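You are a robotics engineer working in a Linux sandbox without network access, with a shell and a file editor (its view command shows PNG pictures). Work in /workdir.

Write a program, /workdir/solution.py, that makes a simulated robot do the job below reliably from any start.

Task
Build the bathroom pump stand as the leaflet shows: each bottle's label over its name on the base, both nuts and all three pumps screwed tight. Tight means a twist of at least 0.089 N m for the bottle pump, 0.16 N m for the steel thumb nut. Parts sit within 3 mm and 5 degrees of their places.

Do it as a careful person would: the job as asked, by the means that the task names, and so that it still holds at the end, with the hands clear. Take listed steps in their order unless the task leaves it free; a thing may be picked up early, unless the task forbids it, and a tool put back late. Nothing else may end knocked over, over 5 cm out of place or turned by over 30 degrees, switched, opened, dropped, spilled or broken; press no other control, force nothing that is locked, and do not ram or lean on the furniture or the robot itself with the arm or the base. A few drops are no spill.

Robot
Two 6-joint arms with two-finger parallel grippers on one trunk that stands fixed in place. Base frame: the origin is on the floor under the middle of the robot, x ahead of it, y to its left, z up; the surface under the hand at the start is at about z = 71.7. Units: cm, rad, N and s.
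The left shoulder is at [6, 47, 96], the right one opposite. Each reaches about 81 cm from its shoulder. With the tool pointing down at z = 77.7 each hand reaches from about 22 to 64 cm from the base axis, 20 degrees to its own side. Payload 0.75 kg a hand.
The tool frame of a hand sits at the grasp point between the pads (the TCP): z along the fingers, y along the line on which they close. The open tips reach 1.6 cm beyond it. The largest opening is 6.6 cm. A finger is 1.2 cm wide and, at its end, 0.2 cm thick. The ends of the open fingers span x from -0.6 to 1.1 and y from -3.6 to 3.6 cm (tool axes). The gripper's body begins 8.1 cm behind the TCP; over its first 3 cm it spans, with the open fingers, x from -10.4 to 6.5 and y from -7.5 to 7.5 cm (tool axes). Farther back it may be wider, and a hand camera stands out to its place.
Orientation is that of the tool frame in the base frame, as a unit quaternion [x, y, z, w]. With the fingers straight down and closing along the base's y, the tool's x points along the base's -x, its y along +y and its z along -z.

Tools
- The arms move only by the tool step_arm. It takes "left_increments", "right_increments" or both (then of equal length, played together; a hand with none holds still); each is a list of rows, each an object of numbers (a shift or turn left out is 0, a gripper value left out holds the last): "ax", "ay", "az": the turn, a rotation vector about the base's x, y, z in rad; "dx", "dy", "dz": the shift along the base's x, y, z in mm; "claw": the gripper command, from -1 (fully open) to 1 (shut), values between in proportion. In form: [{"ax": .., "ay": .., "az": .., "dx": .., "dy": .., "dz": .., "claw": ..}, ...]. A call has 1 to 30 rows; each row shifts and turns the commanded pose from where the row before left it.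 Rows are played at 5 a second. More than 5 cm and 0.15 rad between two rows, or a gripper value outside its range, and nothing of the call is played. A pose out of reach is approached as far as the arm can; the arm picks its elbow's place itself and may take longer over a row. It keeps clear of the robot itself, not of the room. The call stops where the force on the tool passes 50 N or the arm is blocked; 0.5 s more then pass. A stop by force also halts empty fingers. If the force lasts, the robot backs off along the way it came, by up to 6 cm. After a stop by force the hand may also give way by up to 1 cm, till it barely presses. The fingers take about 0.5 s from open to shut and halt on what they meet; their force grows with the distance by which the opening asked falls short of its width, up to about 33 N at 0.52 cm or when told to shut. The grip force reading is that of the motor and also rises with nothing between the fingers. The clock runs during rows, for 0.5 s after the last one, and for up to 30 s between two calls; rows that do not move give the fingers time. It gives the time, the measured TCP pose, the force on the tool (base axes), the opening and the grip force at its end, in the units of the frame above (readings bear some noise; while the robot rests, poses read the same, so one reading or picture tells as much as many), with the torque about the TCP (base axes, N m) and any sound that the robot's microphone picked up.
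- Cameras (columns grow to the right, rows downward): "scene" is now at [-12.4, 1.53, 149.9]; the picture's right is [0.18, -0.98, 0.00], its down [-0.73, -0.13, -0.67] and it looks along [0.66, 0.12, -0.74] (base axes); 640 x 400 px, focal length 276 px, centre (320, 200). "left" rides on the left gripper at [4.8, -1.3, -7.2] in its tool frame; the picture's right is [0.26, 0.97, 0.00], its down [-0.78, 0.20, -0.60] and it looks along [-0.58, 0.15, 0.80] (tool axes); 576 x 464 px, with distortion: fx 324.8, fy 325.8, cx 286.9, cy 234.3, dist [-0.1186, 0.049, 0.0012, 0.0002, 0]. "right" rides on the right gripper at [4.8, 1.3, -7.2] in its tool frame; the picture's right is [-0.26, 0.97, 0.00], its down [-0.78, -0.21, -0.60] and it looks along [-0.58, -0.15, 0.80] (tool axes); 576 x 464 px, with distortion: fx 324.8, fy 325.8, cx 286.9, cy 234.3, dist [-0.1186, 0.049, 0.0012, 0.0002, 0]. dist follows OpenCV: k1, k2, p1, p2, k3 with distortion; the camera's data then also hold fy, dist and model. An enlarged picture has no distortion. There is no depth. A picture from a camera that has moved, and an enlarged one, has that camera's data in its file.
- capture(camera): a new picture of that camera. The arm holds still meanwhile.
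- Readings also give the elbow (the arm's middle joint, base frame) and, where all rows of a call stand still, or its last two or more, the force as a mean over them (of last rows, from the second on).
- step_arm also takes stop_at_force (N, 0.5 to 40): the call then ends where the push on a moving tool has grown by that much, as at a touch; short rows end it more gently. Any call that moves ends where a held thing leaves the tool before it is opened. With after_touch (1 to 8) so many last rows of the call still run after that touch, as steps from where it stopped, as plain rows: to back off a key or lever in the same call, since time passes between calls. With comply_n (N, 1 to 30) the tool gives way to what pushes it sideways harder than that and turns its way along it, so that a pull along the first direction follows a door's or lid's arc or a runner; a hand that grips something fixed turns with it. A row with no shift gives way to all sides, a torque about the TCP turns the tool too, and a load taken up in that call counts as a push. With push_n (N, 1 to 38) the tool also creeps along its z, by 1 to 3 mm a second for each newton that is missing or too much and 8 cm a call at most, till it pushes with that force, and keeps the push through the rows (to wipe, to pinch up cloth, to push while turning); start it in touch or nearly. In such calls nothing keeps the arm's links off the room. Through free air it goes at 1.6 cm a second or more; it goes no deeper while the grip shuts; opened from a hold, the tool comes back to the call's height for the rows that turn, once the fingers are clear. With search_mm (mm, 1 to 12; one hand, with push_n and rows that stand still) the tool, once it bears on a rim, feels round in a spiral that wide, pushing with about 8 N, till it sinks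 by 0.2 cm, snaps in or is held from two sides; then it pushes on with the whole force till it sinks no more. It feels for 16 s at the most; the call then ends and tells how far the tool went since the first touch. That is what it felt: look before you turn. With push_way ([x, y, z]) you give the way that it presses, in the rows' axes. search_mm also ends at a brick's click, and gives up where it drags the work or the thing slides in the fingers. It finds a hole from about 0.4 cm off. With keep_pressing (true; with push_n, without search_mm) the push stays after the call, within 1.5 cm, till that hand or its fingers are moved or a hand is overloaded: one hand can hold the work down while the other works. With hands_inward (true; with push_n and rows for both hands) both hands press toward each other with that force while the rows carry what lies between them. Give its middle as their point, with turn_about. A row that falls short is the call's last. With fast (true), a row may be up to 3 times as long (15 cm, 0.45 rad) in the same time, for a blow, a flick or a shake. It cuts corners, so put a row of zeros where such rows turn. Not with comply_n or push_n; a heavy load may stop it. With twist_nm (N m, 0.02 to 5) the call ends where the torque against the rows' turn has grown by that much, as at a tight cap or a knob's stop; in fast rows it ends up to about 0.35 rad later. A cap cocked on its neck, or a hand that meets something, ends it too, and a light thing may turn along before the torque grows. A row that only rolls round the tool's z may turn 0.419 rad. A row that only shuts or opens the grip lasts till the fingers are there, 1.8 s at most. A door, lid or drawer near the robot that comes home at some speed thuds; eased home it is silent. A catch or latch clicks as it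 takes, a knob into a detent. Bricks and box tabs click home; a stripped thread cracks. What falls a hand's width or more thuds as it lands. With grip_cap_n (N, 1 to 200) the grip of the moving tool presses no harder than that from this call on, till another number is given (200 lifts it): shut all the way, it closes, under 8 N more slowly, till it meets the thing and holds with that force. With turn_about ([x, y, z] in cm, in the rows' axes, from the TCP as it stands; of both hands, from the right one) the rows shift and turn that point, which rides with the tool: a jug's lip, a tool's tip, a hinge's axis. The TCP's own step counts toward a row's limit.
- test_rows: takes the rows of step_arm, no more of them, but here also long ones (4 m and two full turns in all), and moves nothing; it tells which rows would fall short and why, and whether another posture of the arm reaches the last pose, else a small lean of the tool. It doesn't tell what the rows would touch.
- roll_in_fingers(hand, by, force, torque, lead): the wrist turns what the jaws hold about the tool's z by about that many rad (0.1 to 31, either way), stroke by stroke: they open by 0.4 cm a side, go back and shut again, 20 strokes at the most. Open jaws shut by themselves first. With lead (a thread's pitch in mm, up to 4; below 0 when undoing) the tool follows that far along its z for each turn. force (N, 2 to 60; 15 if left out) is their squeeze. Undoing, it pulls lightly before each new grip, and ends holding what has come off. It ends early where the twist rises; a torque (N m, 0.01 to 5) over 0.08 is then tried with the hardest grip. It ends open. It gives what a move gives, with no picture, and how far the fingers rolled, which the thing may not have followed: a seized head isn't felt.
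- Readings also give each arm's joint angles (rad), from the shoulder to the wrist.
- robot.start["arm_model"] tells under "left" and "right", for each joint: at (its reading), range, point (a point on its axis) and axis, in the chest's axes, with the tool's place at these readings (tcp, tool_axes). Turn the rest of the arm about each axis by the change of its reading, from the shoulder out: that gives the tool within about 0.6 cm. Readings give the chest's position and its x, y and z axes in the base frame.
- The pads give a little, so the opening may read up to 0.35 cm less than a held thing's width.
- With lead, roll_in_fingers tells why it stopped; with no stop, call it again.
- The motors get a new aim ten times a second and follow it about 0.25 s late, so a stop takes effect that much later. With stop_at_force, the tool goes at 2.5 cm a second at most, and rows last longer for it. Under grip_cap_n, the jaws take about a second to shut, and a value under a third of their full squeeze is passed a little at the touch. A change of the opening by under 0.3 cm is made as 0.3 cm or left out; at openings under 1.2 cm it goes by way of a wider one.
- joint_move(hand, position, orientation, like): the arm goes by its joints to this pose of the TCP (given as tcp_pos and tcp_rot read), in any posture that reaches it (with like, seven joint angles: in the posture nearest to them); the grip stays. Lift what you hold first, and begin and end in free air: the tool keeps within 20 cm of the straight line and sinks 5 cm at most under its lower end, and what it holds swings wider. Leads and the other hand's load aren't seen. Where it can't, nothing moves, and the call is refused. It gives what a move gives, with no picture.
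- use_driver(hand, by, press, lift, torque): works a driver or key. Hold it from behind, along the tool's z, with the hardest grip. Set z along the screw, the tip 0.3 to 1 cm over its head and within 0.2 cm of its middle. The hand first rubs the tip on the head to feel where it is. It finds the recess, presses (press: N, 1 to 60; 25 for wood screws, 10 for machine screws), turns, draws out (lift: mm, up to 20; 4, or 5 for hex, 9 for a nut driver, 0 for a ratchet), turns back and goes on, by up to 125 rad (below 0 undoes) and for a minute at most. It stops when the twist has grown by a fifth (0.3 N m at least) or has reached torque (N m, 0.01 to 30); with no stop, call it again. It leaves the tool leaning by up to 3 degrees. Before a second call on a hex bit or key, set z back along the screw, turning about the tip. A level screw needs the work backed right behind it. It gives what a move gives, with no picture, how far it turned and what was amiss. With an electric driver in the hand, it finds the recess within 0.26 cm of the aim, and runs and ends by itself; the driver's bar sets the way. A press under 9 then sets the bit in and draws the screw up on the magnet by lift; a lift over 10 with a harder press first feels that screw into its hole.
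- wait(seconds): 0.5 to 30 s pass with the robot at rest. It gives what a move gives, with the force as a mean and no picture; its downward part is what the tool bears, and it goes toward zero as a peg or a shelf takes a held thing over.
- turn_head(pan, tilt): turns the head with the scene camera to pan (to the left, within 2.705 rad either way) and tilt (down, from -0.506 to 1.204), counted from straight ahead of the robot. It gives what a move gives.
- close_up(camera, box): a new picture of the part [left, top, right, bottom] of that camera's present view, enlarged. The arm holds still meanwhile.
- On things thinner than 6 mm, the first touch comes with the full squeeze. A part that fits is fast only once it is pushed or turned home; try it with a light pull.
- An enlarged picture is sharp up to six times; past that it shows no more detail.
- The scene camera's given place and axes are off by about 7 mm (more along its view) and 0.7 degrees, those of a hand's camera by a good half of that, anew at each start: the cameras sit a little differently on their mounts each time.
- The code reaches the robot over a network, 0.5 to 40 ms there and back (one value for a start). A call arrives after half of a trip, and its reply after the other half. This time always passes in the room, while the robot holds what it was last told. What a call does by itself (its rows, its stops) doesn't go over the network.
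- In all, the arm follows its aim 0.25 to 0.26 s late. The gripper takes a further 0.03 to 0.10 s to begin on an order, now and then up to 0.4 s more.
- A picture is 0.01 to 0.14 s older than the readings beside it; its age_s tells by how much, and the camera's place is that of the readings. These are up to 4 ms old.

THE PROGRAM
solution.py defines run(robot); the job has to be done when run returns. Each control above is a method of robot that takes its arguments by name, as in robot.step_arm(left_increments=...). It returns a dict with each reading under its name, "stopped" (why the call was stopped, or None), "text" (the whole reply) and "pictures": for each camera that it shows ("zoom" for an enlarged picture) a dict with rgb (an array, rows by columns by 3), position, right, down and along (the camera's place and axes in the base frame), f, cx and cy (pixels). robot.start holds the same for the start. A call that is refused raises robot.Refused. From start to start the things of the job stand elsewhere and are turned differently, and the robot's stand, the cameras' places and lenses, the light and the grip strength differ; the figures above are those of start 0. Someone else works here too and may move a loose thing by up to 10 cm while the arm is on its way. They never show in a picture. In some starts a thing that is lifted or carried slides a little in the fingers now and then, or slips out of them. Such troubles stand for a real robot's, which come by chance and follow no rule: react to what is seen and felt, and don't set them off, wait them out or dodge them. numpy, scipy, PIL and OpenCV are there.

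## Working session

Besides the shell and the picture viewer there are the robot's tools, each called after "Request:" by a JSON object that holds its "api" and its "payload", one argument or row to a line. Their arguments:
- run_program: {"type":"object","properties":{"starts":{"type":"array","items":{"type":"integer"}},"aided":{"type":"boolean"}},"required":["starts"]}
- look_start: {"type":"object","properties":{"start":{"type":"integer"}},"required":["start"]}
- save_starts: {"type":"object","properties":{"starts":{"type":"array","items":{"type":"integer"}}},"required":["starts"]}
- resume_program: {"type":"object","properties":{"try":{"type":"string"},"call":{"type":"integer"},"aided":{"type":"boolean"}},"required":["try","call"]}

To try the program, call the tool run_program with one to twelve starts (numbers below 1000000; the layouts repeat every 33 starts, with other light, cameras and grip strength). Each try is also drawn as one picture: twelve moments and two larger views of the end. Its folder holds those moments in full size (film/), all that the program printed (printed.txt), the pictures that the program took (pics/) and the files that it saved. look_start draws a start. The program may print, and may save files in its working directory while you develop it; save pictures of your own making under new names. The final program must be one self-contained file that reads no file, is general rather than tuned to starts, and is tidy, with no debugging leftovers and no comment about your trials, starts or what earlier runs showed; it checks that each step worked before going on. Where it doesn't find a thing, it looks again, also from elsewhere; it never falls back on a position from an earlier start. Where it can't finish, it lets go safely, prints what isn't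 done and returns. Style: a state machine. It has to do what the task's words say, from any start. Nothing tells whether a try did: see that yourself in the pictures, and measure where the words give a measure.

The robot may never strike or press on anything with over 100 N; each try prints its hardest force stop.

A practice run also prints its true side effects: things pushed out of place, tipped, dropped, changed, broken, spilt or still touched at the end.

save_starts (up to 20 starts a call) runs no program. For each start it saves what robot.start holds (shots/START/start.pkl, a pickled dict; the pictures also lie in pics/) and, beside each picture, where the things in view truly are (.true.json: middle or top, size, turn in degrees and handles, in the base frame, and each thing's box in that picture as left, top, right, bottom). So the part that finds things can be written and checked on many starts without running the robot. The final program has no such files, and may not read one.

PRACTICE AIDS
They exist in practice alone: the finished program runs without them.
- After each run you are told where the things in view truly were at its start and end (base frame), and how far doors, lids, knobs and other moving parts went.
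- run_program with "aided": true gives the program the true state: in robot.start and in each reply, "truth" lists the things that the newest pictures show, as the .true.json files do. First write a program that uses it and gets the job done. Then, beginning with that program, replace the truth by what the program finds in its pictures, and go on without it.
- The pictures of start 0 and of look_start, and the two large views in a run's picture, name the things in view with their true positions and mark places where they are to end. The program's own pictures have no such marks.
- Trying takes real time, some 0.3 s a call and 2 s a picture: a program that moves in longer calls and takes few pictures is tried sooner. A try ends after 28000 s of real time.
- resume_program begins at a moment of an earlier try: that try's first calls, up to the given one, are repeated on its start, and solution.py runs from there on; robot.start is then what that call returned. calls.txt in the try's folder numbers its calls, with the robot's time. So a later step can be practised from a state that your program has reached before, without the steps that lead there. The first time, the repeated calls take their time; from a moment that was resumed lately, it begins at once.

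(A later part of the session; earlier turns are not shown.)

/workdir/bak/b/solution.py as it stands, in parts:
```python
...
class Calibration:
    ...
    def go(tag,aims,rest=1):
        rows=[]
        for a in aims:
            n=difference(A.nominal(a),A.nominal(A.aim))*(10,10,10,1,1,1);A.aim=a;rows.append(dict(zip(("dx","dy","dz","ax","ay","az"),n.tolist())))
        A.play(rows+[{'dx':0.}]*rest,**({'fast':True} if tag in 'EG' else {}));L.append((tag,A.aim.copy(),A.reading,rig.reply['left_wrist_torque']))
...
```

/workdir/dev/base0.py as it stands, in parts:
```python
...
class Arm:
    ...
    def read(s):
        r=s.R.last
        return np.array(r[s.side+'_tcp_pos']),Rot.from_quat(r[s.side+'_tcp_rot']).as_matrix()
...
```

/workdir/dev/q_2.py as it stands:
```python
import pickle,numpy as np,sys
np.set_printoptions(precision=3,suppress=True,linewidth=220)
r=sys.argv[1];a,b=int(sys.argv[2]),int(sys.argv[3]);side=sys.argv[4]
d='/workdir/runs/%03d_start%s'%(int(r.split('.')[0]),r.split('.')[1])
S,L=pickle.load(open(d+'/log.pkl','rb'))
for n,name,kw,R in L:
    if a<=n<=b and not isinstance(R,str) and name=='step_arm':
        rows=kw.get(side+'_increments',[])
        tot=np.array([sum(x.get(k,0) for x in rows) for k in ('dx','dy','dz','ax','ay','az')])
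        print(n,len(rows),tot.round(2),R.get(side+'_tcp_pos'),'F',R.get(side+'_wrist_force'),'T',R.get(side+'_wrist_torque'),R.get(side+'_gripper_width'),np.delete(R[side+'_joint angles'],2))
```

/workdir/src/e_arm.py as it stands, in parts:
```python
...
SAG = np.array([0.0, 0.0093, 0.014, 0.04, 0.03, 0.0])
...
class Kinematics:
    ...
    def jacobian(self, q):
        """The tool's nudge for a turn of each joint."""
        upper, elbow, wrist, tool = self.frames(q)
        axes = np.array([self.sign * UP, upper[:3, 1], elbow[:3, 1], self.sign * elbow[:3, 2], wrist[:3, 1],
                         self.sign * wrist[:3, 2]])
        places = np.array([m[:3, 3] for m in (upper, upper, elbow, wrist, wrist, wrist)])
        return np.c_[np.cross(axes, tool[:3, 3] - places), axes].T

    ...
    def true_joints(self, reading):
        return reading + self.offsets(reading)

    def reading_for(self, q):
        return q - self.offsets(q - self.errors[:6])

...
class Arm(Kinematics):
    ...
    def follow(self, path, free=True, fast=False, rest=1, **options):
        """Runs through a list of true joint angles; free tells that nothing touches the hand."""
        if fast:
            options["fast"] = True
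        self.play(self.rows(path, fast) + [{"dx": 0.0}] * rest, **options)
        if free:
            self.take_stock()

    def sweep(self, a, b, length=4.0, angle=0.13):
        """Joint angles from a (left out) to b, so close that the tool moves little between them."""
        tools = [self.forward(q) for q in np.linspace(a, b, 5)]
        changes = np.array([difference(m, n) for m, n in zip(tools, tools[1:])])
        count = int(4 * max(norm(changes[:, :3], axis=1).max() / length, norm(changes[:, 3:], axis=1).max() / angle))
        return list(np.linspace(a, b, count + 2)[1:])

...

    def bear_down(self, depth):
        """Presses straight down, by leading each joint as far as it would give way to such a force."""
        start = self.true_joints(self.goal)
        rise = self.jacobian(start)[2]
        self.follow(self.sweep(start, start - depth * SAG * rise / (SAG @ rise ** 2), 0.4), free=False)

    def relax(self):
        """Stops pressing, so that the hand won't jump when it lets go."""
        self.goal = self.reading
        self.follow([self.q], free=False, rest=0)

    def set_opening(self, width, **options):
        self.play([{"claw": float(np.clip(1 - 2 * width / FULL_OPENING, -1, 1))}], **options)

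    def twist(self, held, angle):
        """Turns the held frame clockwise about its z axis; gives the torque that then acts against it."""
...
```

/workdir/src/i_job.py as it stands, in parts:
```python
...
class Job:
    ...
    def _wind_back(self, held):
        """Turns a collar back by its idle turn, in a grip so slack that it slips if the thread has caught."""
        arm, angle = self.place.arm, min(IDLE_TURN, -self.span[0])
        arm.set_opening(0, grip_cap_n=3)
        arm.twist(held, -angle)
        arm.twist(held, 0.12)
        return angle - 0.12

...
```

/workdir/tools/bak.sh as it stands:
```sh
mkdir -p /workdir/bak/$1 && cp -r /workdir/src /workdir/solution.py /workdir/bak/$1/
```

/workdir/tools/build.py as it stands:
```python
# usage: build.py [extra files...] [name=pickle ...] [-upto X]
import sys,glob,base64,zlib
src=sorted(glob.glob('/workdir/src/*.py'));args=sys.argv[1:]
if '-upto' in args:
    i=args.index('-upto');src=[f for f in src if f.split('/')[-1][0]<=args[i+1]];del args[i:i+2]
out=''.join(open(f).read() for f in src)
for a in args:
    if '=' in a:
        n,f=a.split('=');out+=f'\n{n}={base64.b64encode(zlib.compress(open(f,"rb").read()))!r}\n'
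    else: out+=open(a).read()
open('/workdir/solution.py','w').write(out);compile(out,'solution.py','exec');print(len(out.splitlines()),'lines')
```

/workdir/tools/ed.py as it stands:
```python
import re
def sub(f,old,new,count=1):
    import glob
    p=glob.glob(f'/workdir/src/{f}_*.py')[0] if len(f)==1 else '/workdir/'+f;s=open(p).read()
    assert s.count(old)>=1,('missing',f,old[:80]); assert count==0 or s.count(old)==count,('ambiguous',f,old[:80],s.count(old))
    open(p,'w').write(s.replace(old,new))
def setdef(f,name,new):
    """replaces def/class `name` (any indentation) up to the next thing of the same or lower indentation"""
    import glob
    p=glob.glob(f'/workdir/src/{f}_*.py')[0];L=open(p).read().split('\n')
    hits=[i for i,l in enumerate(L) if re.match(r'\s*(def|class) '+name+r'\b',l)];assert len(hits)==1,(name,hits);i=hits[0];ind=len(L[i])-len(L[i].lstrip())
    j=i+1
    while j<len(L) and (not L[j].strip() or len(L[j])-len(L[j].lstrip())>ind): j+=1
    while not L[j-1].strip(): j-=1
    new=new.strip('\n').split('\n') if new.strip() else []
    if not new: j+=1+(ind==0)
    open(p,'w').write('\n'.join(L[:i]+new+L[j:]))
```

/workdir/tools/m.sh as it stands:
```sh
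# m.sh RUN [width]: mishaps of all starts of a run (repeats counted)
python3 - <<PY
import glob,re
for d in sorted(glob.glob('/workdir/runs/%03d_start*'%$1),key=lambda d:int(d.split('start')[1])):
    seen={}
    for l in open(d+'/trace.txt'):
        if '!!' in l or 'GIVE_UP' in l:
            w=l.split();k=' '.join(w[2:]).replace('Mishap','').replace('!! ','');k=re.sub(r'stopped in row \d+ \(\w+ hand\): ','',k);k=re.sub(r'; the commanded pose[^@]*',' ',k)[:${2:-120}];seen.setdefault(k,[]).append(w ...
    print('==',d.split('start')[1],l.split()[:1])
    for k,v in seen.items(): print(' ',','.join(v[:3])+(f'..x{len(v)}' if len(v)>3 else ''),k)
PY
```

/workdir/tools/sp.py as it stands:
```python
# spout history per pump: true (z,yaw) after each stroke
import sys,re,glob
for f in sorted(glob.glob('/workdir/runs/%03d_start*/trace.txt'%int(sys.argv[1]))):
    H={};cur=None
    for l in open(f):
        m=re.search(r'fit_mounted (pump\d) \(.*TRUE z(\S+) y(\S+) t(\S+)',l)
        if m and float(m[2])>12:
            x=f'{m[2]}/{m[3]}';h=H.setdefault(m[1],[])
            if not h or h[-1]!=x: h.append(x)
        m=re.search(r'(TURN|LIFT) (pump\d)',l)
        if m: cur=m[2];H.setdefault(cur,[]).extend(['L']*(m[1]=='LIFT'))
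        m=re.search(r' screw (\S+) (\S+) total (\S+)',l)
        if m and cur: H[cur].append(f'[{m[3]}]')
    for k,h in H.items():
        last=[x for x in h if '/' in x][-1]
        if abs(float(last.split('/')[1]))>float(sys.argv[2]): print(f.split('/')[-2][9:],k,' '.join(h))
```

```bash
cd /workdir && sed -n '1,35p' src/i_job.py; grep -n "THREADS\|IDLE_TURN\|^Thread" src/*.py; python3 dev/q_2.py 69.431 888 902 right; python3 dev/q_2.py 69.456 943 957 left
```

```text
# ---------------------------------------------------------------------------------------------
# The job, as a state machine
# ---------------------------------------------------------------------------------------------

State = enum.Enum("State", "START CALIBRATE REVIEW CHOOSE EXPLORE EXAMINE SHOVE GRASP CARRY SEAT SET_DOWN "
                           "RELEASE GRIP LIFT TURN RECOVER PUT_BACK INSPECT GIVE_UP FINISH END")

# A narrow place on a part's way into the stand: the z of the part's end that has to enter it, and
# the heights over the slot at which the part is aimed, to which it is led, and below which it is in.
Gate = collections.namedtuple("Gate", "end above into within")
GATES = {"bottle": [Gate(0, 2.3, 0.5, 1.05), Gate(0, 1.0, -0.3, 0.45)],
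         "plate": [Gate(0, 2.75, 1.5, 2.0), Gate(0, 2.0, 0.8, 1.3), Gate(0, 1.0, -0.3, 0.45)],
         "nut": [Gate(0, 1.2, -0.1, 0.5)],
         "pump": [Gate(TUBE_END, 10.9, 9.3, 9.85), Gate(TUBE_END, 9.2, 7.6, 8.2), Gate(-2.2, 3.3, 1.7, 2.3),
                  Gate(0, 1.2, -0.3, 0.45)]}
LEEWAYS = {"bottle": np.array([0.02, 0.02, 0.2, 0.03, 0.03, 0.012]),
           "plate": np.array([0.02, 0.02, 0.2, 0.02, 0.02, 0.004]),
           "nut": np.array([0.02, 0.02, 0.15, 0.03, 0.03, 0.04]),
           "pump": np.array([0.03, 0.03, 0.2, 0.015, 0.015, 0.02]),
           "holder": np.array([0.1, 0.1, 0.15, 0.012, 0.012, 0.03])}

# A thread: the z of its seat, its pitch, the turn that it takes at least, the twist that counts as
# tight and the one that is aimed at, and how far the hand bears down so that the stand doesn't turn
# along; the height, width, force and directions of the grip.
Thread = collections.namedtuple("Thread", "seat pitch run tight aim bearing height width force closings")
THREADS = {"nut": Thread(NUT_SEAT, 0.1, 34.0, 0.16, 0.26, 0.9, 2.05, 2 * NUT_RADIUS, 200, np.arange(24) * PI / 12),
           "pump": Thread(PUMP_SEAT, 0.4, 10.5, 0.089, 0.18, 0.5, 2.35, 2 * COLLAR_RADIUS, 21, (-PI / 2, PI / 2))}
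# A pump is tight after two full turns and the lead; it turns idly at first if its thread hasn't caught.
SPOUT_LEAD, IDLE_TURN = 0.03, 0.28
# How often a pump may be set on anew; a lift in which it catches counts threefold.
LIFTS = 7


src/i_job.py:27:Thread = collections.namedtuple("Thread", "seat pitch run tight aim bearing height width force closings")
src/i_job.py:28:THREADS = {"nut": Thread(NUT_SEAT, 0.1, 34.0, 0.16, 0.26, 0.9, 2.05, 2 * NUT_RADIUS, 200, np.arange(24) * PI / 12),
src/i_job.py:31:SPOUT_LEAD, IDLE_TURN = 0.03, 0.28
src/i_job.py:414:        found = self.planner.stroke(thing, THREADS[thing.kind.name], turns or [2 * PI], 1.6 if turns else 0)
src/i_job.py:465:        thing, thread, arm = self.thing, THREADS[self.thing.kind.name], self.place.arm
src/i_job.py:511:        arm, angle = self.place.arm, min(IDLE_TURN, -self.span[0])
src/i_job.py:519:        thing, thread, arm = self.thing, THREADS[self.thing.kind.name], self.place.arm
888 2 [ 3.12  2.66 20.89  0.03 -0.03  0.01] [34.09, 0.38, 88.23] F [2.1, 3.6, -4.9] T [0.07, 0.0, -0.02] 4.43 [ 0.997  0.775  0.967  0.11   1.389 -2.349]
889 2 [-0.42  0.58  1.36  0.    0.   -0.  ] [34.05, 0.46, 88.56] F [4.1, 7.6, -3.2] T [-0.08, 0.06, -0.1] 4.43 [ 0.997  0.77   0.967  0.113  1.388 -2.349]
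890 2 [ -0.12  -2.17 -18.11  -0.03   0.01   0.  ] [34.12, 0.4, 88.43] F [-4.5, -7.0, 0.4] T [0.08, 0.03, -0.03] 4.43 [ 0.997  0.77   0.972  0.108  1.384 -2.349]
891 2 [-1.35 -1.65 -2.89 -0.01  0.01 -0.  ] [34.08, 0.28, 88.12] F [-5.0, -7.4, 0.9] T [0.14, -0.02, -0.06] 4.43 [ 0.997  0.771  0.977  0.106  1.382 -2.349]
892 1 [0 0 0 0 0 0] [34.07, 0.29, 88.12] F [-2.0, -2.9, 2.4] T [-0.16, -0.01, -0.07] 2.98 [ 0.997  0.771  0.977  0.106  1.381 -2.349]
893 1 [ 2.07  1.46 10.29  0.03 -0.04  0.29] [34.09, 0.23, 88.28] F [-5.9, -7.6, -3.3] T [-0.03, 0.02, -0.18] 3.07 [ 0.997  0.773  0.972  0.106  1.391 -2.632]
894 1 [-0.56  0.61  0.09 -0.01  0.02 -0.13] [34.06, 0.25, 88.28] F [-8.8, -13.7, -3.7] T [0.07, -0.1, 0.15] 3.07 [ 0.997  0.771  0.972  0.108  1.391 -2.519]
895 1 [0 0 0 0 0 0] [34.05, 0.3, 88.41] F [-6.3, -9.2, -2.6] T [0.0, -0.04, 0.08] 3.01 [ 0.997  0.771  0.969  0.11   1.393 -2.517]
896 3 [ -1.19  -0.9  -13.05  -0.02   0.01   0.  ] [34.09, 0.41, 88.26] F [-3.4, -5.3, 4.4] T [-0.2, 0.03, 0.18] 3.01 [ 0.997  0.775  0.967  0.11   1.386 -2.515]
897 2 [-1.16 -2.24 -3.92 -0.01  0.01  0.  ] [34.11, 0.31, 88.22] F [-4.9, -10.7, 4.3] T [0.04, -0.08, 0.13] 3.01 [ 0.997  0.778  0.965  0.11   1.393 -2.515]
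898 3 [ 2.68  5.86 10.67 -0.05  0.1  -1.2 ] [34.22, 0.63, 88.19] F [2.1, 3.7, 1.3] T [-0.2, 0.32, 0.13] 3.01 [ 0.995  0.777  0.965  0.113  1.377 -1.316]
899 3 [ 3.51  0.5  -0.13 -0.07  0.11 -1.19] [34.49, 0.64, 88.14] F [-1.3, -0.4, -1.0] T [0.0, 0.34, 0.13] 3.01 [ 0.997  0.778  0.967  0.101  1.367 -0.12 ]
900 3 [ 1.73 -3.07 -0.41 -0.07  0.11 -1.18] [34.67, 0.35, 88.02] F [-3.9, -7.2, -3.3] T [0.16, 0.09, 0.13] 3.01 [0.995 0.778 0.967 0.089 1.374 1.068]
901 3 [-2.65 -2.53 -0.14 -0.07  0.11 -1.19] [34.38, 0.05, 87.97] F [-5.8, -8.1, -2.3] T [0.0, 0.14, 0.14] 3.01 [0.995 0.78  0.967 0.093 1.393 2.272]
902 2 [-1.77 -0.03  0.08 -0.03  0.05 -0.56] [34.2, 0.11, 87.93] F [-2.4, -3.4, -1.1] T [0.15, 0.01, 0.15] 3.01 [0.995 0.782 0.967 0.099 1.395 2.834]
943 1 [-0.   0.  -0.  -0.  -0.   0.1] [38.37, 4.76, 95.79] F [-0.9, 2.5, -1.2] T [-0.13, -0.01, -0.11] 4.44 [ 0.923  0.719  0.817 -0.017  1.656  1.213]
944 6 [ -3.11  -3.63 -57.69   0.01   0.01  -0.01] [38.28, 4.46, 90.89] F [1.9, -1.7, 3.9] T [0.15, 0.01, -0.11] 4.44 [ 0.929  0.737  0.948 -0.016  1.506  1.218]
945 5 [  3.85   4.02 -24.34  -0.     0.    -0.  ] [38.26, 4.64, 88.45] F [1.0, -2.8, 3.7] T [0.1, 0.04, 0.07] 4.44 [ 0.925  0.747  1.011 -0.016  1.433  1.218]
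946 2 [-1.86 -1.19 -0.5   0.   -0.    0.  ] [38.25, 4.65, 88.41] F [2.2, -3.4, 3.7] T [0.16, 0.0, 0.05] 4.44 [ 0.925  0.747  1.012 -0.016  1.431  1.218]
947 1 [0 0 0 0 0 0] [38.18, 4.69, 88.09] F [-4.8, 7.9, -0.2] T [-0.18, -0.05, -0.07] 3.0 [ 0.925  0.747  1.023 -0.014  1.422  1.216]
948 1 [ 1.51 -1.41  9.93 -0.01 -0.02  0.28] [38.14, 4.69, 88.1] F [2.0, -2.3, -0.5] T [-0.03, 0.1, -0.16] 3.07 [ 0.927  0.747  1.023 -0.016  1.424  1.484]
949 1 [ 0.03 -0.44 -0.01 -0.    0.   -0.13] [38.14, 4.68, 88.11] F [5.2, -7.4, -0.4] T [0.15, 0.04, 0.1] 3.07 [ 0.927  0.747  1.023 -0.016  1.424  1.374]
950 1 [0 0 0 0 0 0] [38.17, 4.62, 88.18] F [8.0, -8.9, -1.7] T [0.1, 0.08, 0.06] 3.0 [ 0.927  0.747  1.019 -0.016  1.422  1.368]
951 3 [ -1.03  -0.51 -14.51   0.01   0.02   0.01] [38.22, 4.51, 88.11] F [-6.0, 6.9, 5.2] T [0.0, -0.12, -0.03] 3.0 [ 0.927  0.749  1.019 -0.014  1.417  1.372]
952 2 [-1.37  2.17 -3.71  0.01  0.01 -0.  ] [38.2, 4.59, 88.09] F [-6.8, 9.2, 6.1] T [-0.13, 0.0, -0.03] 3.0 [ 0.927  0.749  1.019 -0.012  1.421  1.372]
953 3 [ 1.28 -6.11  9.85 -0.05  0.02 -1.2 ] [38.18, 4.39, 88.04] F [-3.2, 5.3, 1.2] T [0.29, 0.02, 0.12] 3.0 [0.923 0.749 1.019 0.    1.414 0.182]
954 3 [-3.45 -0.97  0.04 -0.03  0.03 -1.19] [37.96, 4.31, 87.97] F [-6.1, 8.9, 0.6] T [-0.02, -0.2, 0.1] 3.0 [ 0.923  0.754  1.012  0.014  1.424 -1.007]
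955 3 [-1.83  3.11  0.06 -0.03  0.02 -1.2 ] [37.74, 4.58, 87.93] F [-3.9, 7.5, -0.3] T [-0.03, -0.03, 0.13] 3.0 [ 0.923  0.757  1.009  0.014  1.445 -2.208]
956 2 [ 0.59  1.99  0.01 -0.01  0.01 -0.66] [37.8, 4.72, 87.91] F [-1.3, 3.4, -0.4] T [0.04, -0.06, 0.14] 3.0 [ 0.925  0.757  1.009  0.003  1.447 -2.866]
957 1 [ 1.51  0.38  3.26 -0.   -0.01  0.01] [37.79, 4.73, 87.91] F [-1.7, 2.6, -0.9] T [-0.1, 0.11, -0.11] 3.0 [ 0.927  0.757  1.009 -0.003  1.449 -2.873]
```

```bash
cd /workdir && cat > /tmp/ed1.py <<'EOF'
exec(open('/workdir/tools/ed.py').read())
sub('e','''    def bear_down(self, depth):
        """Presses straight down, by leading each joint as far as it would give way to such a force."""
        start = self.true_joints(self.goal)
        rise = self.jacobian(start)[2]
        self.follow(self.sweep(start, start - depth * SAG * rise / (SAG @ rise ** 2), 0.4), free=False)

    def relax(self):
        """Stops pressing, so that the hand won't jump when it lets go."""
        self.goal = self.reading
        self.follow([self.q], free=False, rest=0)
''','''    def sunk(self, q, depth):
        """The joint angles at which a force straight down has lowered the hand by this much."""
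        rise = self.jacobian(q)[2]
        return q - depth * SAG * rise / (SAG @ rise ** 2)

    def bear_down(self, depth):
        start = self.true_joints(self.goal)
        self.follow(self.sweep(start, self.sunk(start, depth), 0.4), free=False)

    def relax(self, bias=0.0):
        """Stops pressing, so that the hand won't jump; with a bias it creeps down rather than up."""
        q = self.sunk(self.q, bias)
        self.goal = self.reading_for(q)
        self.follow([q], free=False, rest=0)
''')
sub('i','''        arm.set_opening(0, grip_cap_n=3)
        arm.twist(held, -angle)
''','''        arm.set_opening(0, grip_cap_n=3)
        arm.relax(0.3)
        arm.twist(held, -angle)
''')
EOF
python3 /tmp/ed1.py && grep -n "def reading_for" -A12 src/e_arm.py && grep -n "def true_joints" -A4 src/e_arm.py && python3 tools/build.py dev/trace.py
```

```text
98:    def reading_for(self, q):
99-        return q - self.offsets(q - self.errors[:6])
100-
101-    def camera(self, q):
102-        return self.forward(q) @ self.camera_mount
103-
104-    def slack(self, q):
105-        """How far each joint is from the end of its range, and the hand's back from the forearm."""
106-        reading = q - self.errors[:6]
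107-        bend, roll = q[..., 4:5], q[..., 5:]
108-        folded = 10.4 * np.sin(bend) * -np.cos(roll) - 8.9 * np.cos(bend)
109-        return np.concatenate([np.minimum(reading - JOINT_LOW, JOINT_HIGH - reading), (12.4 - folded) / 6], -1)
110-
95:    def true_joints(self, reading):
96-        return reading + self.offsets(reading)
97-
98-    def reading_for(self, q):
99-        return q - self.offsets(q - self.errors[:6])
3266 lines
```

Request:
{"api": "run_program", "payload": {
  "starts": [433,434,435,436,437,438,439,440,474,475,476,477],
  "aided": true
}}

```text
start 433: the program ran to its end; ended at 1207 s after 1142 calls; force stops 0; side effects: none; picture: runs/070_start433/film.png
truly, at the start (base frame, cm): pump stand base middle [33.7, 8.1, 78.5], turned 72.0 degrees; square shampoo bottle middle [43.3, 28.5, 78.2], turned 125.0 degrees; square conditioner bottle middle [51.3, 39.1, 78.2], turned 150.0 degrees; square body wash bottle middle [33.6, 37.1, 78.2], turned -92.0 degrees; collar plate middle [53.9, 9.8, 73.4], turned -76.0 degrees; bottle pump middle [39.9, 4.2, 73.0], turned 137.0 degrees; bottle pump middle [56.9, -6.8, 73.1], turned 74.0 degrees; bottle pump middle [37.7, -3.3, 73.0], turned 64.0 degrees; steel thumb nut middle [51.6, -44.0, 72.2], turned 97.0 degrees; steel thumb nut middle [51.0, -7.1, 72.2], turned 141.0 degrees; wooden plate rest middle [53.9, 9.8, 72.3], turned -76.0 degrees; wooden pump holder middle [61.0, -21.4, 76.9], turned -76.0 degrees; pump stand leaflet middle [76.0, 11.1, 84.8], turned -83.0 degrees
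truly, at the end (base frame, cm): pump stand base middle [31.4, 15.2, 78.5], turned 80.0 degrees; square shampoo bottle middle [30.3, 9.1, 79.0], turned 79.0 degrees; square conditioner bottle middle [31.4, 15.2, 79.0], turned 79.0 degrees; square body wash bottle middle [32.5, 21.2, 79.0], turned 80.0 degrees; collar plate middle [31.4, 15.2, 83.8], turned 80.0 degrees; bottle pump middle [33.1, 21.1, 81.8], turned 79.0 degrees; bottle pump middle [31.0, 8.9, 81.8], turned 81.0 degrees; bottle pump middle [32.1, 15.1, 81.8], turned 81.0 degrees; steel thumb nut middle [29.4, 3.8, 84.8], turned 170.0 degrees; steel thumb nut middle [33.4, 26.5, 84.8], turned -145.0 degrees
calls 1142 clock 1207 cpu 129 mishaps 2 PRINT The pump stand is built.

start 434: the program ran to its end; ended at 1108 s after 1087 calls; force stops 0; side effects: none; picture: runs/070_start434/film.png
truly, at the start (base frame, cm): pump stand base middle [27.2, -3.7, 79.5], turned -86.0 degrees; square shampoo bottle middle [44.2, 42.6, 79.3], turned 11.0 degrees; square conditioner bottle middle [38.6, 14.4, 79.3], turned 34.0 degrees; square body wash bottle middle [41.0, 22.4, 79.3], turned 8.0 degrees; collar plate middle [52.9, 3.3, 74.4], turned -69.0 degrees; bottle pump middle [37.8, -11.9, 73.9], turned 68.0 degrees; bottle pump middle [33.1, -38.3, 73.9], turned 4.0 degrees; bottle pump middle [33.1, -30.7, 74.1], turned 51.0 degrees; steel thumb nut middle [55.5, -47.1, 73.3], turned 109.0 degrees; steel thumb nut middle [57.6, -13.6, 73.3], turned -55.0 degrees; wooden pump holder middle [49.7, -30.1, 78.0], turned -88.0 degrees; wooden plate rest middle [52.9, 3.3, 73.4], turned -69.0 degrees; pump stand leaflet middle [72.3, -7.8, 85.9], turned -87.0 degrees
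truly, at the end (base frame, cm): pump stand base middle [26.8, -3.9, 79.5], turned -88.0 degrees; square shampoo bottle middle [26.6, 2.3, 80.1], turned -89.0 degrees; square conditioner bottle middle [26.8, -3.9, 80.1], turned -89.0 degrees; square body wash bottle middle [27.0, -10.1, 80.1], turned -89.0 degrees; collar plate middle [26.8, -4.0, 84.9], turned -88.0 degrees; bottle pump middle [25.9, 2.3, 82.8], turned -89.0 degrees; bottle pump middle [26.4, -10.1, 82.8], turned -89.0 degrees; bottle pump middle [26.1, -3.9, 82.8], turned -88.0 degrees; steel thumb nut middle [26.4, 7.6, 85.8], turned 12.0 degrees; steel thumb nut middle [27.2, -15.4, 85.8], turned -146.0 degrees
calls 1087 clock 1107 cpu 102 mishaps 2 PRINT The pump stand is built.

start 435: the program ran to its end; ended at 1200 s after 1162 calls; force stops 0; side effects: none; picture: runs/070_start435/film.png
truly, at the start (base frame, cm): pump stand base middle [41.3, -4.5, 79.4], turned -87.0 degrees; square shampoo bottle middle [29.0, 12.5, 79.1], turned 56.0 degrees; square conditioner bottle middle [25.8, 23.0, 79.1], turned -148.0 degrees; square body wash bottle middle [30.2, 33.0, 79.1], turned 99.0 degrees; collar plate middle [55.4, 7.6, 74.3], turned -90.0 degrees; bottle pump middle [47.4, -27.9, 73.6], turned 139.0 degrees; bottle pump middle [50.8, -47.2, 73.7], turned 170.0 degrees; bottle pump middle [42.8, -42.6, 73.7], turned 113.0 degrees; steel thumb nut middle [60.5, -13.0, 73.1], turned 75.0 degrees; steel thumb nut middle [41.5, -37.7, 73.1], turned -99.0 degrees; wooden pump holder middle [57.3, -32.9, 77.8], turned -84.0 degrees; wooden plate rest middle [55.4, 7.6, 73.2], turned -90.0 degrees
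truly, at the end (base frame, cm): pump stand base middle [41.1, -4.3, 79.4], turned -87.0 degrees; square shampoo bottle middle [40.8, 1.9, 79.9], turned -88.0 degrees; square conditioner bottle middle [41.1, -4.3, 79.9], turned -88.0 degrees; square body wash bottle middle [41.4, -10.5, 79.9], turned -88.0 degrees; collar plate middle [41.2, -4.4, 84.7], turned -87.0 degrees; bottle pump middle [40.1, 1.8, 82.7], turned -87.0 degrees; bottle pump middle [40.8, -10.6, 82.7], turned -86.0 degrees; bottle pump middle [40.4, -4.4, 82.7], turned -87.0 degrees; steel thumb nut middle [40.5, 7.1, 85.7], turned 143.0 degrees; steel thumb nut middle [41.7, -15.8, 85.7], turned 166.0 degrees
calls 1162 clock 1199 cpu 122 mishaps 1 PRINT The pump stand is built.

start 436: the program ran to its end; ended at 1309 s after 1204 calls; force stops 0; side effects: none; picture: runs/070_start436/film.png
truly, at the start (base frame, cm): pump stand base middle [38.7, 8.8, 78.8], turned 106.0 degrees; square shampoo bottle middle [58.1, 47.9, 78.6], turned 130.0 degrees; square conditioner bottle middle [35.1, 27.6, 78.6], turned 65.0 degrees; square body wash bottle middle [44.5, 28.7, 78.6], turned 31.0 degrees; collar plate middle [57.7, 8.6, 73.8], turned -90.0 degrees; bottle pump middle [67.5, -22.4, 73.4], turned 145.0 degrees; bottle pump middle [41.7, -21.8, 73.4], turned 60.0 degrees; bottle pump middle [49.9, -32.4, 73.2], turned -87.0 degrees; steel thumb nut middle [50.3, -1.4, 72.6], turned -82.0 degrees; steel thumb nut middle [32.0, -15.8, 72.6], turned -101.0 degrees; wooden plate rest middle [57.7, 8.6, 72.7], turned -90.0 degrees; wooden pump holder middle [62.6, -21.8, 77.3], turned -107.0 degrees
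truly, at the end (base frame, cm): pump stand base middle [38.6, 8.8, 78.8], turned 106.0 degrees; square shampoo bottle middle [40.3, 2.9, 79.4], turned 105.0 degrees; square conditioner bottle middle [38.6, 8.8, 79.4], turned 105.0 degrees; square body wash bottle middle [36.9, 14.8, 79.4], turned 105.0 degrees; collar plate middle [38.6, 8.7, 84.2], turned -74.0 degrees; bottle pump middle [41.0, 3.1, 82.1], turned 107.0 degrees; bottle pump middle [37.6, 15.0, 82.1], turned 107.0 degrees; bottle pump middle [39.3, 9.0, 82.1], turned 105.0 degrees; steel thumb nut middle [41.8, -2.2, 85.2], turned -57.0 degrees; steel thumb nut middle [35.4, 19.9, 85.2], turned -1.0 degrees
calls 1204 clock 1308 cpu 137 mishaps 0 PRINT The pump stand is built.

start 437: the program ran to its end; ended at 1152 s after 1074 calls; force stops 0; side effects: none; picture: runs/070_start437/film.png
truly, at the start (base frame, cm): pump stand base middle [44.1, 18.6, 79.8], turned -105.0 degrees; square shampoo bottle middle [71.8, 33.3, 79.5], turned 91.0 degrees; square conditioner bottle middle [57.6, 56.0, 79.5], turned -135.0 degrees; square body wash bottle middle [58.2, 31.7, 79.5], turned 47.0 degrees; collar plate middle [52.6, -2.6, 74.7], turned -96.0 degrees; bottle pump middle [31.0, -4.6, 74.3], turned 79.0 degrees; bottle pump middle [51.4, -49.4, 74.3], turned -33.0 degrees; bottle pump middle [58.0, -18.1, 74.3], turned -43.0 degrees; steel thumb nut middle [57.1, -13.6, 73.5], turned -94.0 degrees; steel thumb nut middle [26.4, -0.8, 73.5], turned -178.0 degrees; wooden plate rest middle [52.6, -2.6, 73.6], turned -96.0 degrees; wooden pump holder middle [48.4, -34.4, 78.2], turned -96.0 degrees
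truly, at the end (base frame, cm): pump stand base middle [43.8, 18.6, 79.8], turned -106.0 degrees; square shampoo bottle middle [45.5, 24.5, 80.3], turned -107.0 degrees; square conditioner bottle middle [43.8, 18.6, 80.3], turned -107.0 degrees; square body wash bottle middle [42.1, 12.6, 80.3], turned -107.0 degrees; collar plate middle [43.9, 18.5, 85.1], turned -106.0 degrees; bottle pump middle [41.5, 12.8, 83.1], turned -105.0 degrees; bottle pump middle [43.1, 18.7, 83.1], turned -104.0 degrees; bottle pump middle [44.8, 24.7, 83.1], turned -105.0 degrees; steel thumb nut middle [40.7, 7.5, 86.1], turned -44.0 degrees; steel thumb nut middle [46.9, 29.6, 86.1], turned 68.0 degrees
calls 1074 clock 1152 cpu 139 mishaps 0 PRINT The pump stand is built.

start 438: the program ran to its end; ended at 1154 s after 1071 calls; force stops 0; side effects: none; picture: runs/070_start438/film.png
truly, at the start (base frame, cm): pump stand base middle [38.3, 6.7, 78.2], turned -79.0 degrees; square shampoo bottle middle [57.1, 27.2, 78.0], turned -91.0 degrees; square conditioner bottle middle [36.3, 29.1, 78.0], turned 21.0 degrees; square body wash bottle middle [50.9, 55.5, 78.0], turned 169.0 degrees; collar plate middle [57.9, 4.6, 73.2], turned -92.0 degrees; bottle pump middle [58.8, -31.8, 72.6], turned 27.0 degrees; bottle pump middle [42.6, -19.5, 72.8], turned 39.0 degrees; bottle pump middle [47.4, -28.5, 72.8], turned -86.0 degrees; steel thumb nut middle [27.2, -33.7, 72.0], turned 63.0 degrees; steel thumb nut middle [30.4, -11.4, 72.0], turned 60.0 degrees; wooden pump holder middle [52.2, -28.0, 76.7], turned -95.0 degrees; wooden plate rest middle [57.9, 4.6, 72.1], turned -92.0 degrees
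truly, at the end (base frame, cm): pump stand base middle [38.0, 6.8, 78.2], turned -80.0 degrees; square shampoo bottle middle [36.9, 12.9, 78.8], turned -82.0 degrees; square conditioner bottle middle [38.0, 6.8, 78.8], turned -82.0 degrees; square body wash bottle middle [39.0, 0.7, 78.8], turned -82.0 degrees; collar plate middle [37.9, 6.8, 83.6], turned -81.0 degrees; bottle pump middle [38.3, 0.6, 81.5], turned -83.0 degrees; bottle pump middle [36.2, 12.8, 81.5], turned -79.0 degrees; bottle pump middle [37.3, 6.7, 81.5], turned -80.0 degrees; steel thumb nut middle [36.0, 18.2, 84.6], turned -25.0 degrees; steel thumb nut middle [39.9, -4.5, 84.6], turned -41.0 degrees
calls 1071 clock 1154 cpu 136 mishaps 0 PRINT The pump stand is built.

start 439: the program ran to its end; ended at 1157 s after 1116 calls; force stops 0; side effects: none; picture: runs/070_start439/film.png
truly, at the start (base frame, cm): pump stand base middle [31.8, 14.9, 78.1], turned 77.0 degrees; square shampoo bottle middle [59.9, 5.6, 77.8], turned 73.0 degrees; square conditioner bottle middle [52.2, 43.9, 77.8], turned 12.0 degrees; square body wash bottle middle [56.9, 31.7, 77.8], turned 20.0 degrees; collar plate middle [46.8, 8.0, 73.0], turned -68.0 degrees; bottle pump middle [61.0, -34.3, 72.4], turned -8.0 degrees; bottle pump middle [33.5, -12.1, 72.4], turned -167.0 degrees; bottle pump middle [31.8, -37.1, 72.6], turned 56.0 degrees; steel thumb nut middle [44.3, -20.9, 71.8], turned 4.0 degrees; steel thumb nut middle [36.9, -23.8, 71.8], turned 34.0 degrees; wooden plate rest middle [46.8, 8.0, 71.9], turned -68.0 degrees; wooden pump holder middle [54.2, -30.8, 76.5], turned -95.0 degrees; pump stand leaflet middle [74.9, 0.5, 84.4], turned -93.0 degrees
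truly, at the end (base frame, cm): pump stand base middle [31.6, 14.9, 78.1], turned 78.0 degrees; square shampoo bottle middle [30.3, 8.8, 78.6], turned 77.0 degrees; square conditioner bottle middle [31.6, 14.9, 78.6], turned 77.0 degrees; square body wash bottle middle [32.9, 21.0, 78.6], turned 77.0 degrees; collar plate middle [31.6, 14.8, 83.4], turned -102.0 degrees; bottle pump middle [31.0, 8.7, 81.4], turned 79.0 degrees; bottle pump middle [33.6, 20.8, 81.4], turned 79.0 degrees; bottle pump middle [32.3, 14.8, 81.4], turned 78.0 degrees; steel thumb nut middle [29.2, 3.6, 84.4], turned -125.0 degrees; steel thumb nut middle [34.0, 26.1, 84.4], turned 82.0 degrees
calls 1116 clock 1156 cpu 137 mishaps 0 PRINT The pump stand is built.

start 440: the program ran to its end; ended at 1237 s after 1160 calls; force stops 0; side effects: none; picture: runs/070_start440/film.png
truly, at the start (base frame, cm): pump stand base middle [32.9, -3.2, 79.9], turned 129.0 degrees; square shampoo bottle middle [24.8, 19.2, 79.7], turned -178.0 degrees; square conditioner bottle middle [36.8, 45.9, 79.7], turned -69.0 degrees; square body wash bottle middle [23.5, 26.2, 79.7], turned 29.0 degrees; collar plate middle [48.6, 4.2, 74.8], turned -65.0 degrees; bottle pump middle [44.9, -39.0, 74.2], turned -128.0 degrees; bottle pump middle [70.5, -34.2, 74.2], turned -42.0 degrees; bottle pump middle [49.5, -12.5, 74.0], turned -80.0 degrees; steel thumb nut middle [45.1, -17.2, 73.7], turned -36.0 degrees; steel thumb nut middle [40.4, -27.3, 73.7], turned -48.0 degrees; wooden pump holder middle [60.1, -28.2, 78.4], turned -96.0 degrees; wooden plate rest middle [48.6, 4.2, 73.8], turned -65.0 degrees; pump stand leaflet middle [67.3, 19.4, 86.2], turned -76.0 degrees
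truly, at the end (base frame, cm): pump stand base middle [32.2, -4.3, 79.9], turned 128.0 degrees; square shampoo bottle middle [36.1, -9.2, 80.5], turned 127.0 degrees; square conditioner bottle middle [32.3, -4.3, 80.5], turned 127.0 degrees; square body wash bottle middle [28.4, 0.6, 80.5], turned 127.0 degrees; collar plate middle [32.3, -4.3, 85.3], turned -52.0 degrees; bottle pump middle [32.8, -3.9, 83.2], turned 127.0 degrees; bottle pump middle [36.6, -8.8, 83.2], turned 127.0 degrees; bottle pump middle [29.0, 1.0, 83.2], turned 127.0 degrees; steel thumb nut middle [39.3, -13.4, 86.2], turned 87.0 degrees; steel thumb nut middle [25.2, 4.8, 86.2], turned 72.0 degrees
calls 1160 clock 1237 cpu 179 mishaps 3 PRINT The pump stand is built.

start 474: the program ran to its end; ended at 1168 s after 1107 calls; force stops 0; side effects: none; picture: runs/070_start474/film.png
truly, at the start (base frame, cm): pump stand base middle [37.4, 5.2, 78.6], turned -96.0 degrees; square shampoo bottle middle [53.1, 40.1, 78.4], turned -52.0 degrees; square conditioner bottle middle [24.5, 24.6, 78.4], turned 110.0 degrees; square body wash bottle middle [38.8, 33.0, 78.4], turned -154.0 degrees; collar plate middle [48.4, 1.5, 73.5], turned -96.0 degrees; bottle pump middle [33.7, -18.2, 73.2], turned 105.0 degrees; bottle pump middle [32.6, -57.7, 73.2], turned 142.0 degrees; bottle pump middle [28.8, -18.2, 73.2], turned -87.0 degrees; steel thumb nut middle [45.5, -28.5, 72.4], turned 162.0 degrees; steel thumb nut middle [36.5, -21.9, 72.4], turned 114.0 degrees; pump stand leaflet middle [63.2, -23.7, 84.9], turned -99.0 degrees; wooden pump holder middle [27.7, -44.3, 82.9], turned 91.0 degrees; wooden plate rest middle [48.4, 1.5, 72.5], turned -96.0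 degrees
truly, at the end (base frame, cm): pump stand base middle [36.8, 5.3, 78.6], turned -98.0 degrees; square shampoo bottle middle [37.7, 11.4, 79.2], turned -99.0 degrees; square conditioner bottle middle [36.8, 5.2, 79.2], turned -99.0 degrees; square body wash bottle middle [36.0, -0.9, 79.2], turned -99.0 degrees; collar plate middle [36.8, 5.2, 84.0], turned -98.0 degrees; bottle pump middle [37.0, 11.5, 81.9], turned -95.0 degrees; bottle pump middle [35.3, -0.8, 81.9], turned -98.0 degrees; bottle pump middle [36.1, 5.3, 81.9], turned -98.0 degrees; steel thumb nut middle [38.4, 16.6, 84.9], turned -78.0 degrees; steel thumb nut middle [35.3, -6.1, 84.9], turned 8.0 degrees; wooden pump holder middle [27.7, -44.3, 82.9], turned 91.0 degrees
calls 1107 clock 1168 cpu 115 mishaps 0 PRINT The pump stand is built.

start 475: the program ran to its end; ended at 1271 s after 1151 calls; force stops 0; side effects: none; picture: runs/070_start475/film.png
truly, at the start (base frame, cm): pump stand base middle [32.4, 4.0, 79.3], turned -92.0 degrees; square shampoo bottle middle [45.7, 33.0, 79.1], turned -156.0 degrees; square conditioner bottle middle [30.7, 37.5, 79.1], turned -158.0 degrees; square body wash bottle middle [32.7, 29.9, 79.1], turned 113.0 degrees; collar plate middle [44.3, 4.0, 74.2], turned -80.0 degrees; bottle pump middle [50.2, -17.5, 74.7], turned 5.0 degrees; bottle pump middle [39.9, -18.3, 73.9], turned -94.0 degrees; bottle pump middle [42.5, -32.9, 74.7], turned 168.0 degrees; steel thumb nut middle [30.8, -14.7, 73.1], turned 55.0 degrees; wooden pump holder middle [45.6, -21.7, 77.8], turned -80.0 degrees; wooden plate rest middle [44.3, 4.0, 73.2], turned -80.0 degrees; pump stand leaflet middle [65.3, 2.0, 85.7], turned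 -74.0 degrees
truly, at the end (base frame, cm): pump stand base middle [32.1, 3.7, 79.3], turned -93.0 degrees; square shampoo bottle middle [32.4, 9.9, 79.9], turned -94.0 degrees; square conditioner bottle middle [32.1, 3.7, 79.9], turned -94.0 degrees; square body wash bottle middle [31.9, -2.5, 79.9], turned -94.0 degrees; collar plate middle [32.2, 3.6, 84.7], turned -93.0 degrees; bottle pump middle [31.2, -2.5, 82.6], turned -94.0 degrees; bottle pump middle [31.7, 9.9, 82.6], turned -91.0 degrees; bottle pump middle [31.4, 3.7, 82.6], turned -92.0 degrees; steel thumb nut middle [32.6, 15.2, 85.6], turned 54.0 degrees; steel thumb nut middle [31.6, -7.8, 85.6], turned -40.0 degrees
calls 1151 clock 1270 cpu 192 mishaps 3 PRINT The pump stand is built.

start 476: the program ran to its end; ended at 1274 s after 1139 calls; force stops 0; side effects: none; picture: runs/070_start476/film.png
truly, at the start (base frame, cm): pump stand base middle [30.0, 10.4, 79.6], turned 95.0 degrees; square shampoo bottle middle [24.3, 29.8, 79.4], turned -6.0 degrees; square conditioner bottle middle [40.9, 48.0, 79.4], turned 86.0 degrees; square body wash bottle middle [42.7, 25.3, 79.4], turned -119.0 degrees; collar plate middle [43.3, 5.2, 74.5], turned -68.0 degrees; bottle pump middle [39.7, -25.1, 73.9], turned -143.0 degrees; bottle pump middle [35.5, -12.5, 74.5], turned -19.0 degrees; bottle pump middle [42.0, -18.0, 75.0], turned -175.0 degrees; steel thumb nut middle [36.7, -18.0, 73.4], turned 152.0 degrees; steel thumb nut middle [35.7, -6.4, 73.4], turned -22.0 degrees; wooden pump holder middle [44.5, -23.0, 78.1], turned -97.0 degrees; wooden plate rest middle [43.3, 5.2, 73.5], turned -68.0 degrees; pump stand leaflet middle [69.4, 7.3, 85.9], turned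 -87.0 degrees
truly, at the end (base frame, cm): pump stand base middle [29.0, 11.0, 79.6], turned 94.0 degrees; square shampoo bottle middle [29.4, 4.9, 80.2], turned 92.0 degrees; square conditioner bottle middle [29.0, 11.1, 80.2], turned 93.0 degrees; square body wash bottle middle [28.5, 17.2, 80.2], turned 93.0 degrees; collar plate middle [28.9, 10.9, 85.0], turned -86.0 degrees; bottle pump middle [29.2, 17.3, 82.9], turned 96.0 degrees; bottle pump middle [30.1, 4.9, 82.9], turned 95.0 degrees; bottle pump middle [29.7, 11.1, 82.9], turned 94.0 degrees; steel thumb nut middle [28.2, 22.5, 85.9], turned -129.0 degrees; steel thumb nut middle [29.7, -0.4, 85.9], turned 62.0 degrees
calls 1139 clock 1273 cpu 194 mishaps 0 PRINT The pump stand is built.

start 477: the program ran to its end; ended at 1295 s after 1205 calls; force stops 0; side effects: none; picture: runs/070_start477/film.png
truly, at the start (base frame, cm): pump stand base middle [25.4, 18.8, 78.1], turned 128.0 degrees; square shampoo bottle middle [34.6, 64.2, 77.9], turned -173.0 degrees; square conditioner bottle middle [34.6, 50.2, 73.5], turned -26.0 degrees; square body wash bottle middle [47.8, 31.2, 73.5], turned 19.0 degrees; collar plate middle [41.5, 29.8, 73.0], turned -63.0 degrees; bottle pump middle [45.0, -13.3, 73.5], turned 169.0 degrees; bottle pump middle [41.8, -27.5, 72.6], turned 120.0 degrees; bottle pump middle [55.3, -24.9, 72.6], turned -45.0 degrees; steel thumb nut middle [46.8, 11.3, 71.9], turned 114.0 degrees; steel thumb nut middle [58.7, 12.5, 71.9], turned -106.0 degrees; wooden plate rest middle [40.5, 29.8, 72.0], turned -58.0 degrees; pump stand leaflet middle [62.2, 33.1, 84.4], turned -59.0 degrees; wooden pump holder middle [49.0, -12.1, 76.6], turned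 -78.0 degrees
truly, at the end (base frame, cm): pump stand base middle [29.5, 13.8, 78.1], turned 127.0 degrees; square shampoo bottle middle [33.3, 8.9, 78.7], turned 126.0 degrees; square conditioner bottle middle [29.5, 13.8, 78.7], turned 126.0 degrees; square body wash bottle middle [25.7, 18.7, 78.7], turned 126.0 degrees; collar plate middle [29.5, 13.7, 83.5], turned -53.0 degrees; bottle pump middle [26.2, 19.2, 81.4], turned 134.0 degrees; bottle pump middle [30.1, 14.2, 81.4], turned 128.0 degrees; bottle pump middle [33.8, 9.3, 81.4], turned 129.0 degrees; steel thumb nut middle [36.5, 4.6, 84.4], turned -125.0 degrees; steel thumb nut middle [22.5, 22.9, 84.4], turned 12.0 degrees
calls 1205 clock 1295 cpu 186 mishaps 0 PRINT The pump stand is built.
```

```bash
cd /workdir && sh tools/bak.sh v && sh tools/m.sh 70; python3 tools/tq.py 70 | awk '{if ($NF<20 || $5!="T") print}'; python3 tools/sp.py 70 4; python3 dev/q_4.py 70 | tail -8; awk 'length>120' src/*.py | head
```

```text
== 433 ['1142']
  432 GRASP nut1 ('the fingers have met something') @ reach<grasp
  660 GRASP pump2 ("the pump isn't where it was") @ grasp
== 434 ['1087']
  261 GRASP nut1 ("the nut isn't where it was") @ grasp
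  272 EXAMINE nut1 ("the nut isn't where it was thought") @ examine
== 435 ['1162']
  733 TURN pump1 ('the pump has left its thread') @ turn
== 436 ['1204']
== 437 ['1074']
== 438 ['1071']
== 439 ['1116']
== 440 ['1160']
  91 EXAMINE pump2 ("the pump isn't where it was thought") @ examine
  748 GRASP pump0 ("the pump isn't where it was") @ grasp
  1026 SEAT pump2 ("the pump doesn't go in") @ seat
== 474 ['1107']
== 475 ['1151']
  611,619 CARRY pump0 ('the arm finds no free way') @ _travel<travel<carry
  627 CARRY pump0 ('there is no place for the pump') @ _replan<carry
== 476 ['1139']
== 477 ['1205']
440 1115 pump2 12.6 T grip18.7 i0.10 base0 slip8 | -1 2 21 19
477 pump1 13.7/-122 L 13.7/2 [4.8] 13.4/93 [7.8] 13.2/-78 [10.9] 13.0/103 [12.6] 12.9/7
070_start477 1115 l end  -1 back   1 tq [-0.18, 0.12] z [-0.19 -0.16 -0.15 -0.15 -0.21] F [-2.  2.  1. -1.  0.  6.] xy0.05 2.99/5.2
070_start433 720 l end   0 back  -1 tq [-0.15, 0.07] z [-0.11 -0.11 -0.11 -0.11 -0.11] F [-3.  2. -0. -1.  1.  2.] xy0.19 2.99/4.1
070_start435 1068 r end   0 back   0 tq [-0.17, 0.16] z [-0.21 -0.3  -0.3  -0.3  -0.35] F [ 0.  2.  1. -0.  2.  8.] xy0.16 3.0/4.9
070_start437 794 l end   0 back  -2 tq [-0.23, 0.11] z [-0.22 -0.24 -0.25 -0.25 -0.27] F [2. 2. 2. 2. 2. 4.] xy0.16 2.99/5.2
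070_start439 667 l end   0 back   0 tq [-0.27, 0.1] z [-0.29 -0.29 -0.28 -0.28 -0.28] F [-4.  2.  1.  0.  0.  2.] xy0.22 2.99/5.1
070_start476 728 l end   0 back  -1 tq [-0.14, 0.1] z [-0.12 -0.13 -0.13 -0.12 -0.18] F [-1.  3.  0.  0.  1.  8.] xy0.16 3.0/4.9
070_start477 932 l end   0 back   0 tq [-0.2, 0.12] z [-0.28 -0.39 -0.39 -0.4  -0.43] F [ 3.  3.  2.  0.  0. 10.] xy0.16 2.99/4.0
070_start477 743 l end   5 back   3 tq [-0.18, 0.15] z [-0.14 -0.15 -0.14 -0.14 -0.23] F [ 2.  2.  2.  1.  1. 10.] xy0.20 3.0/4.4
```

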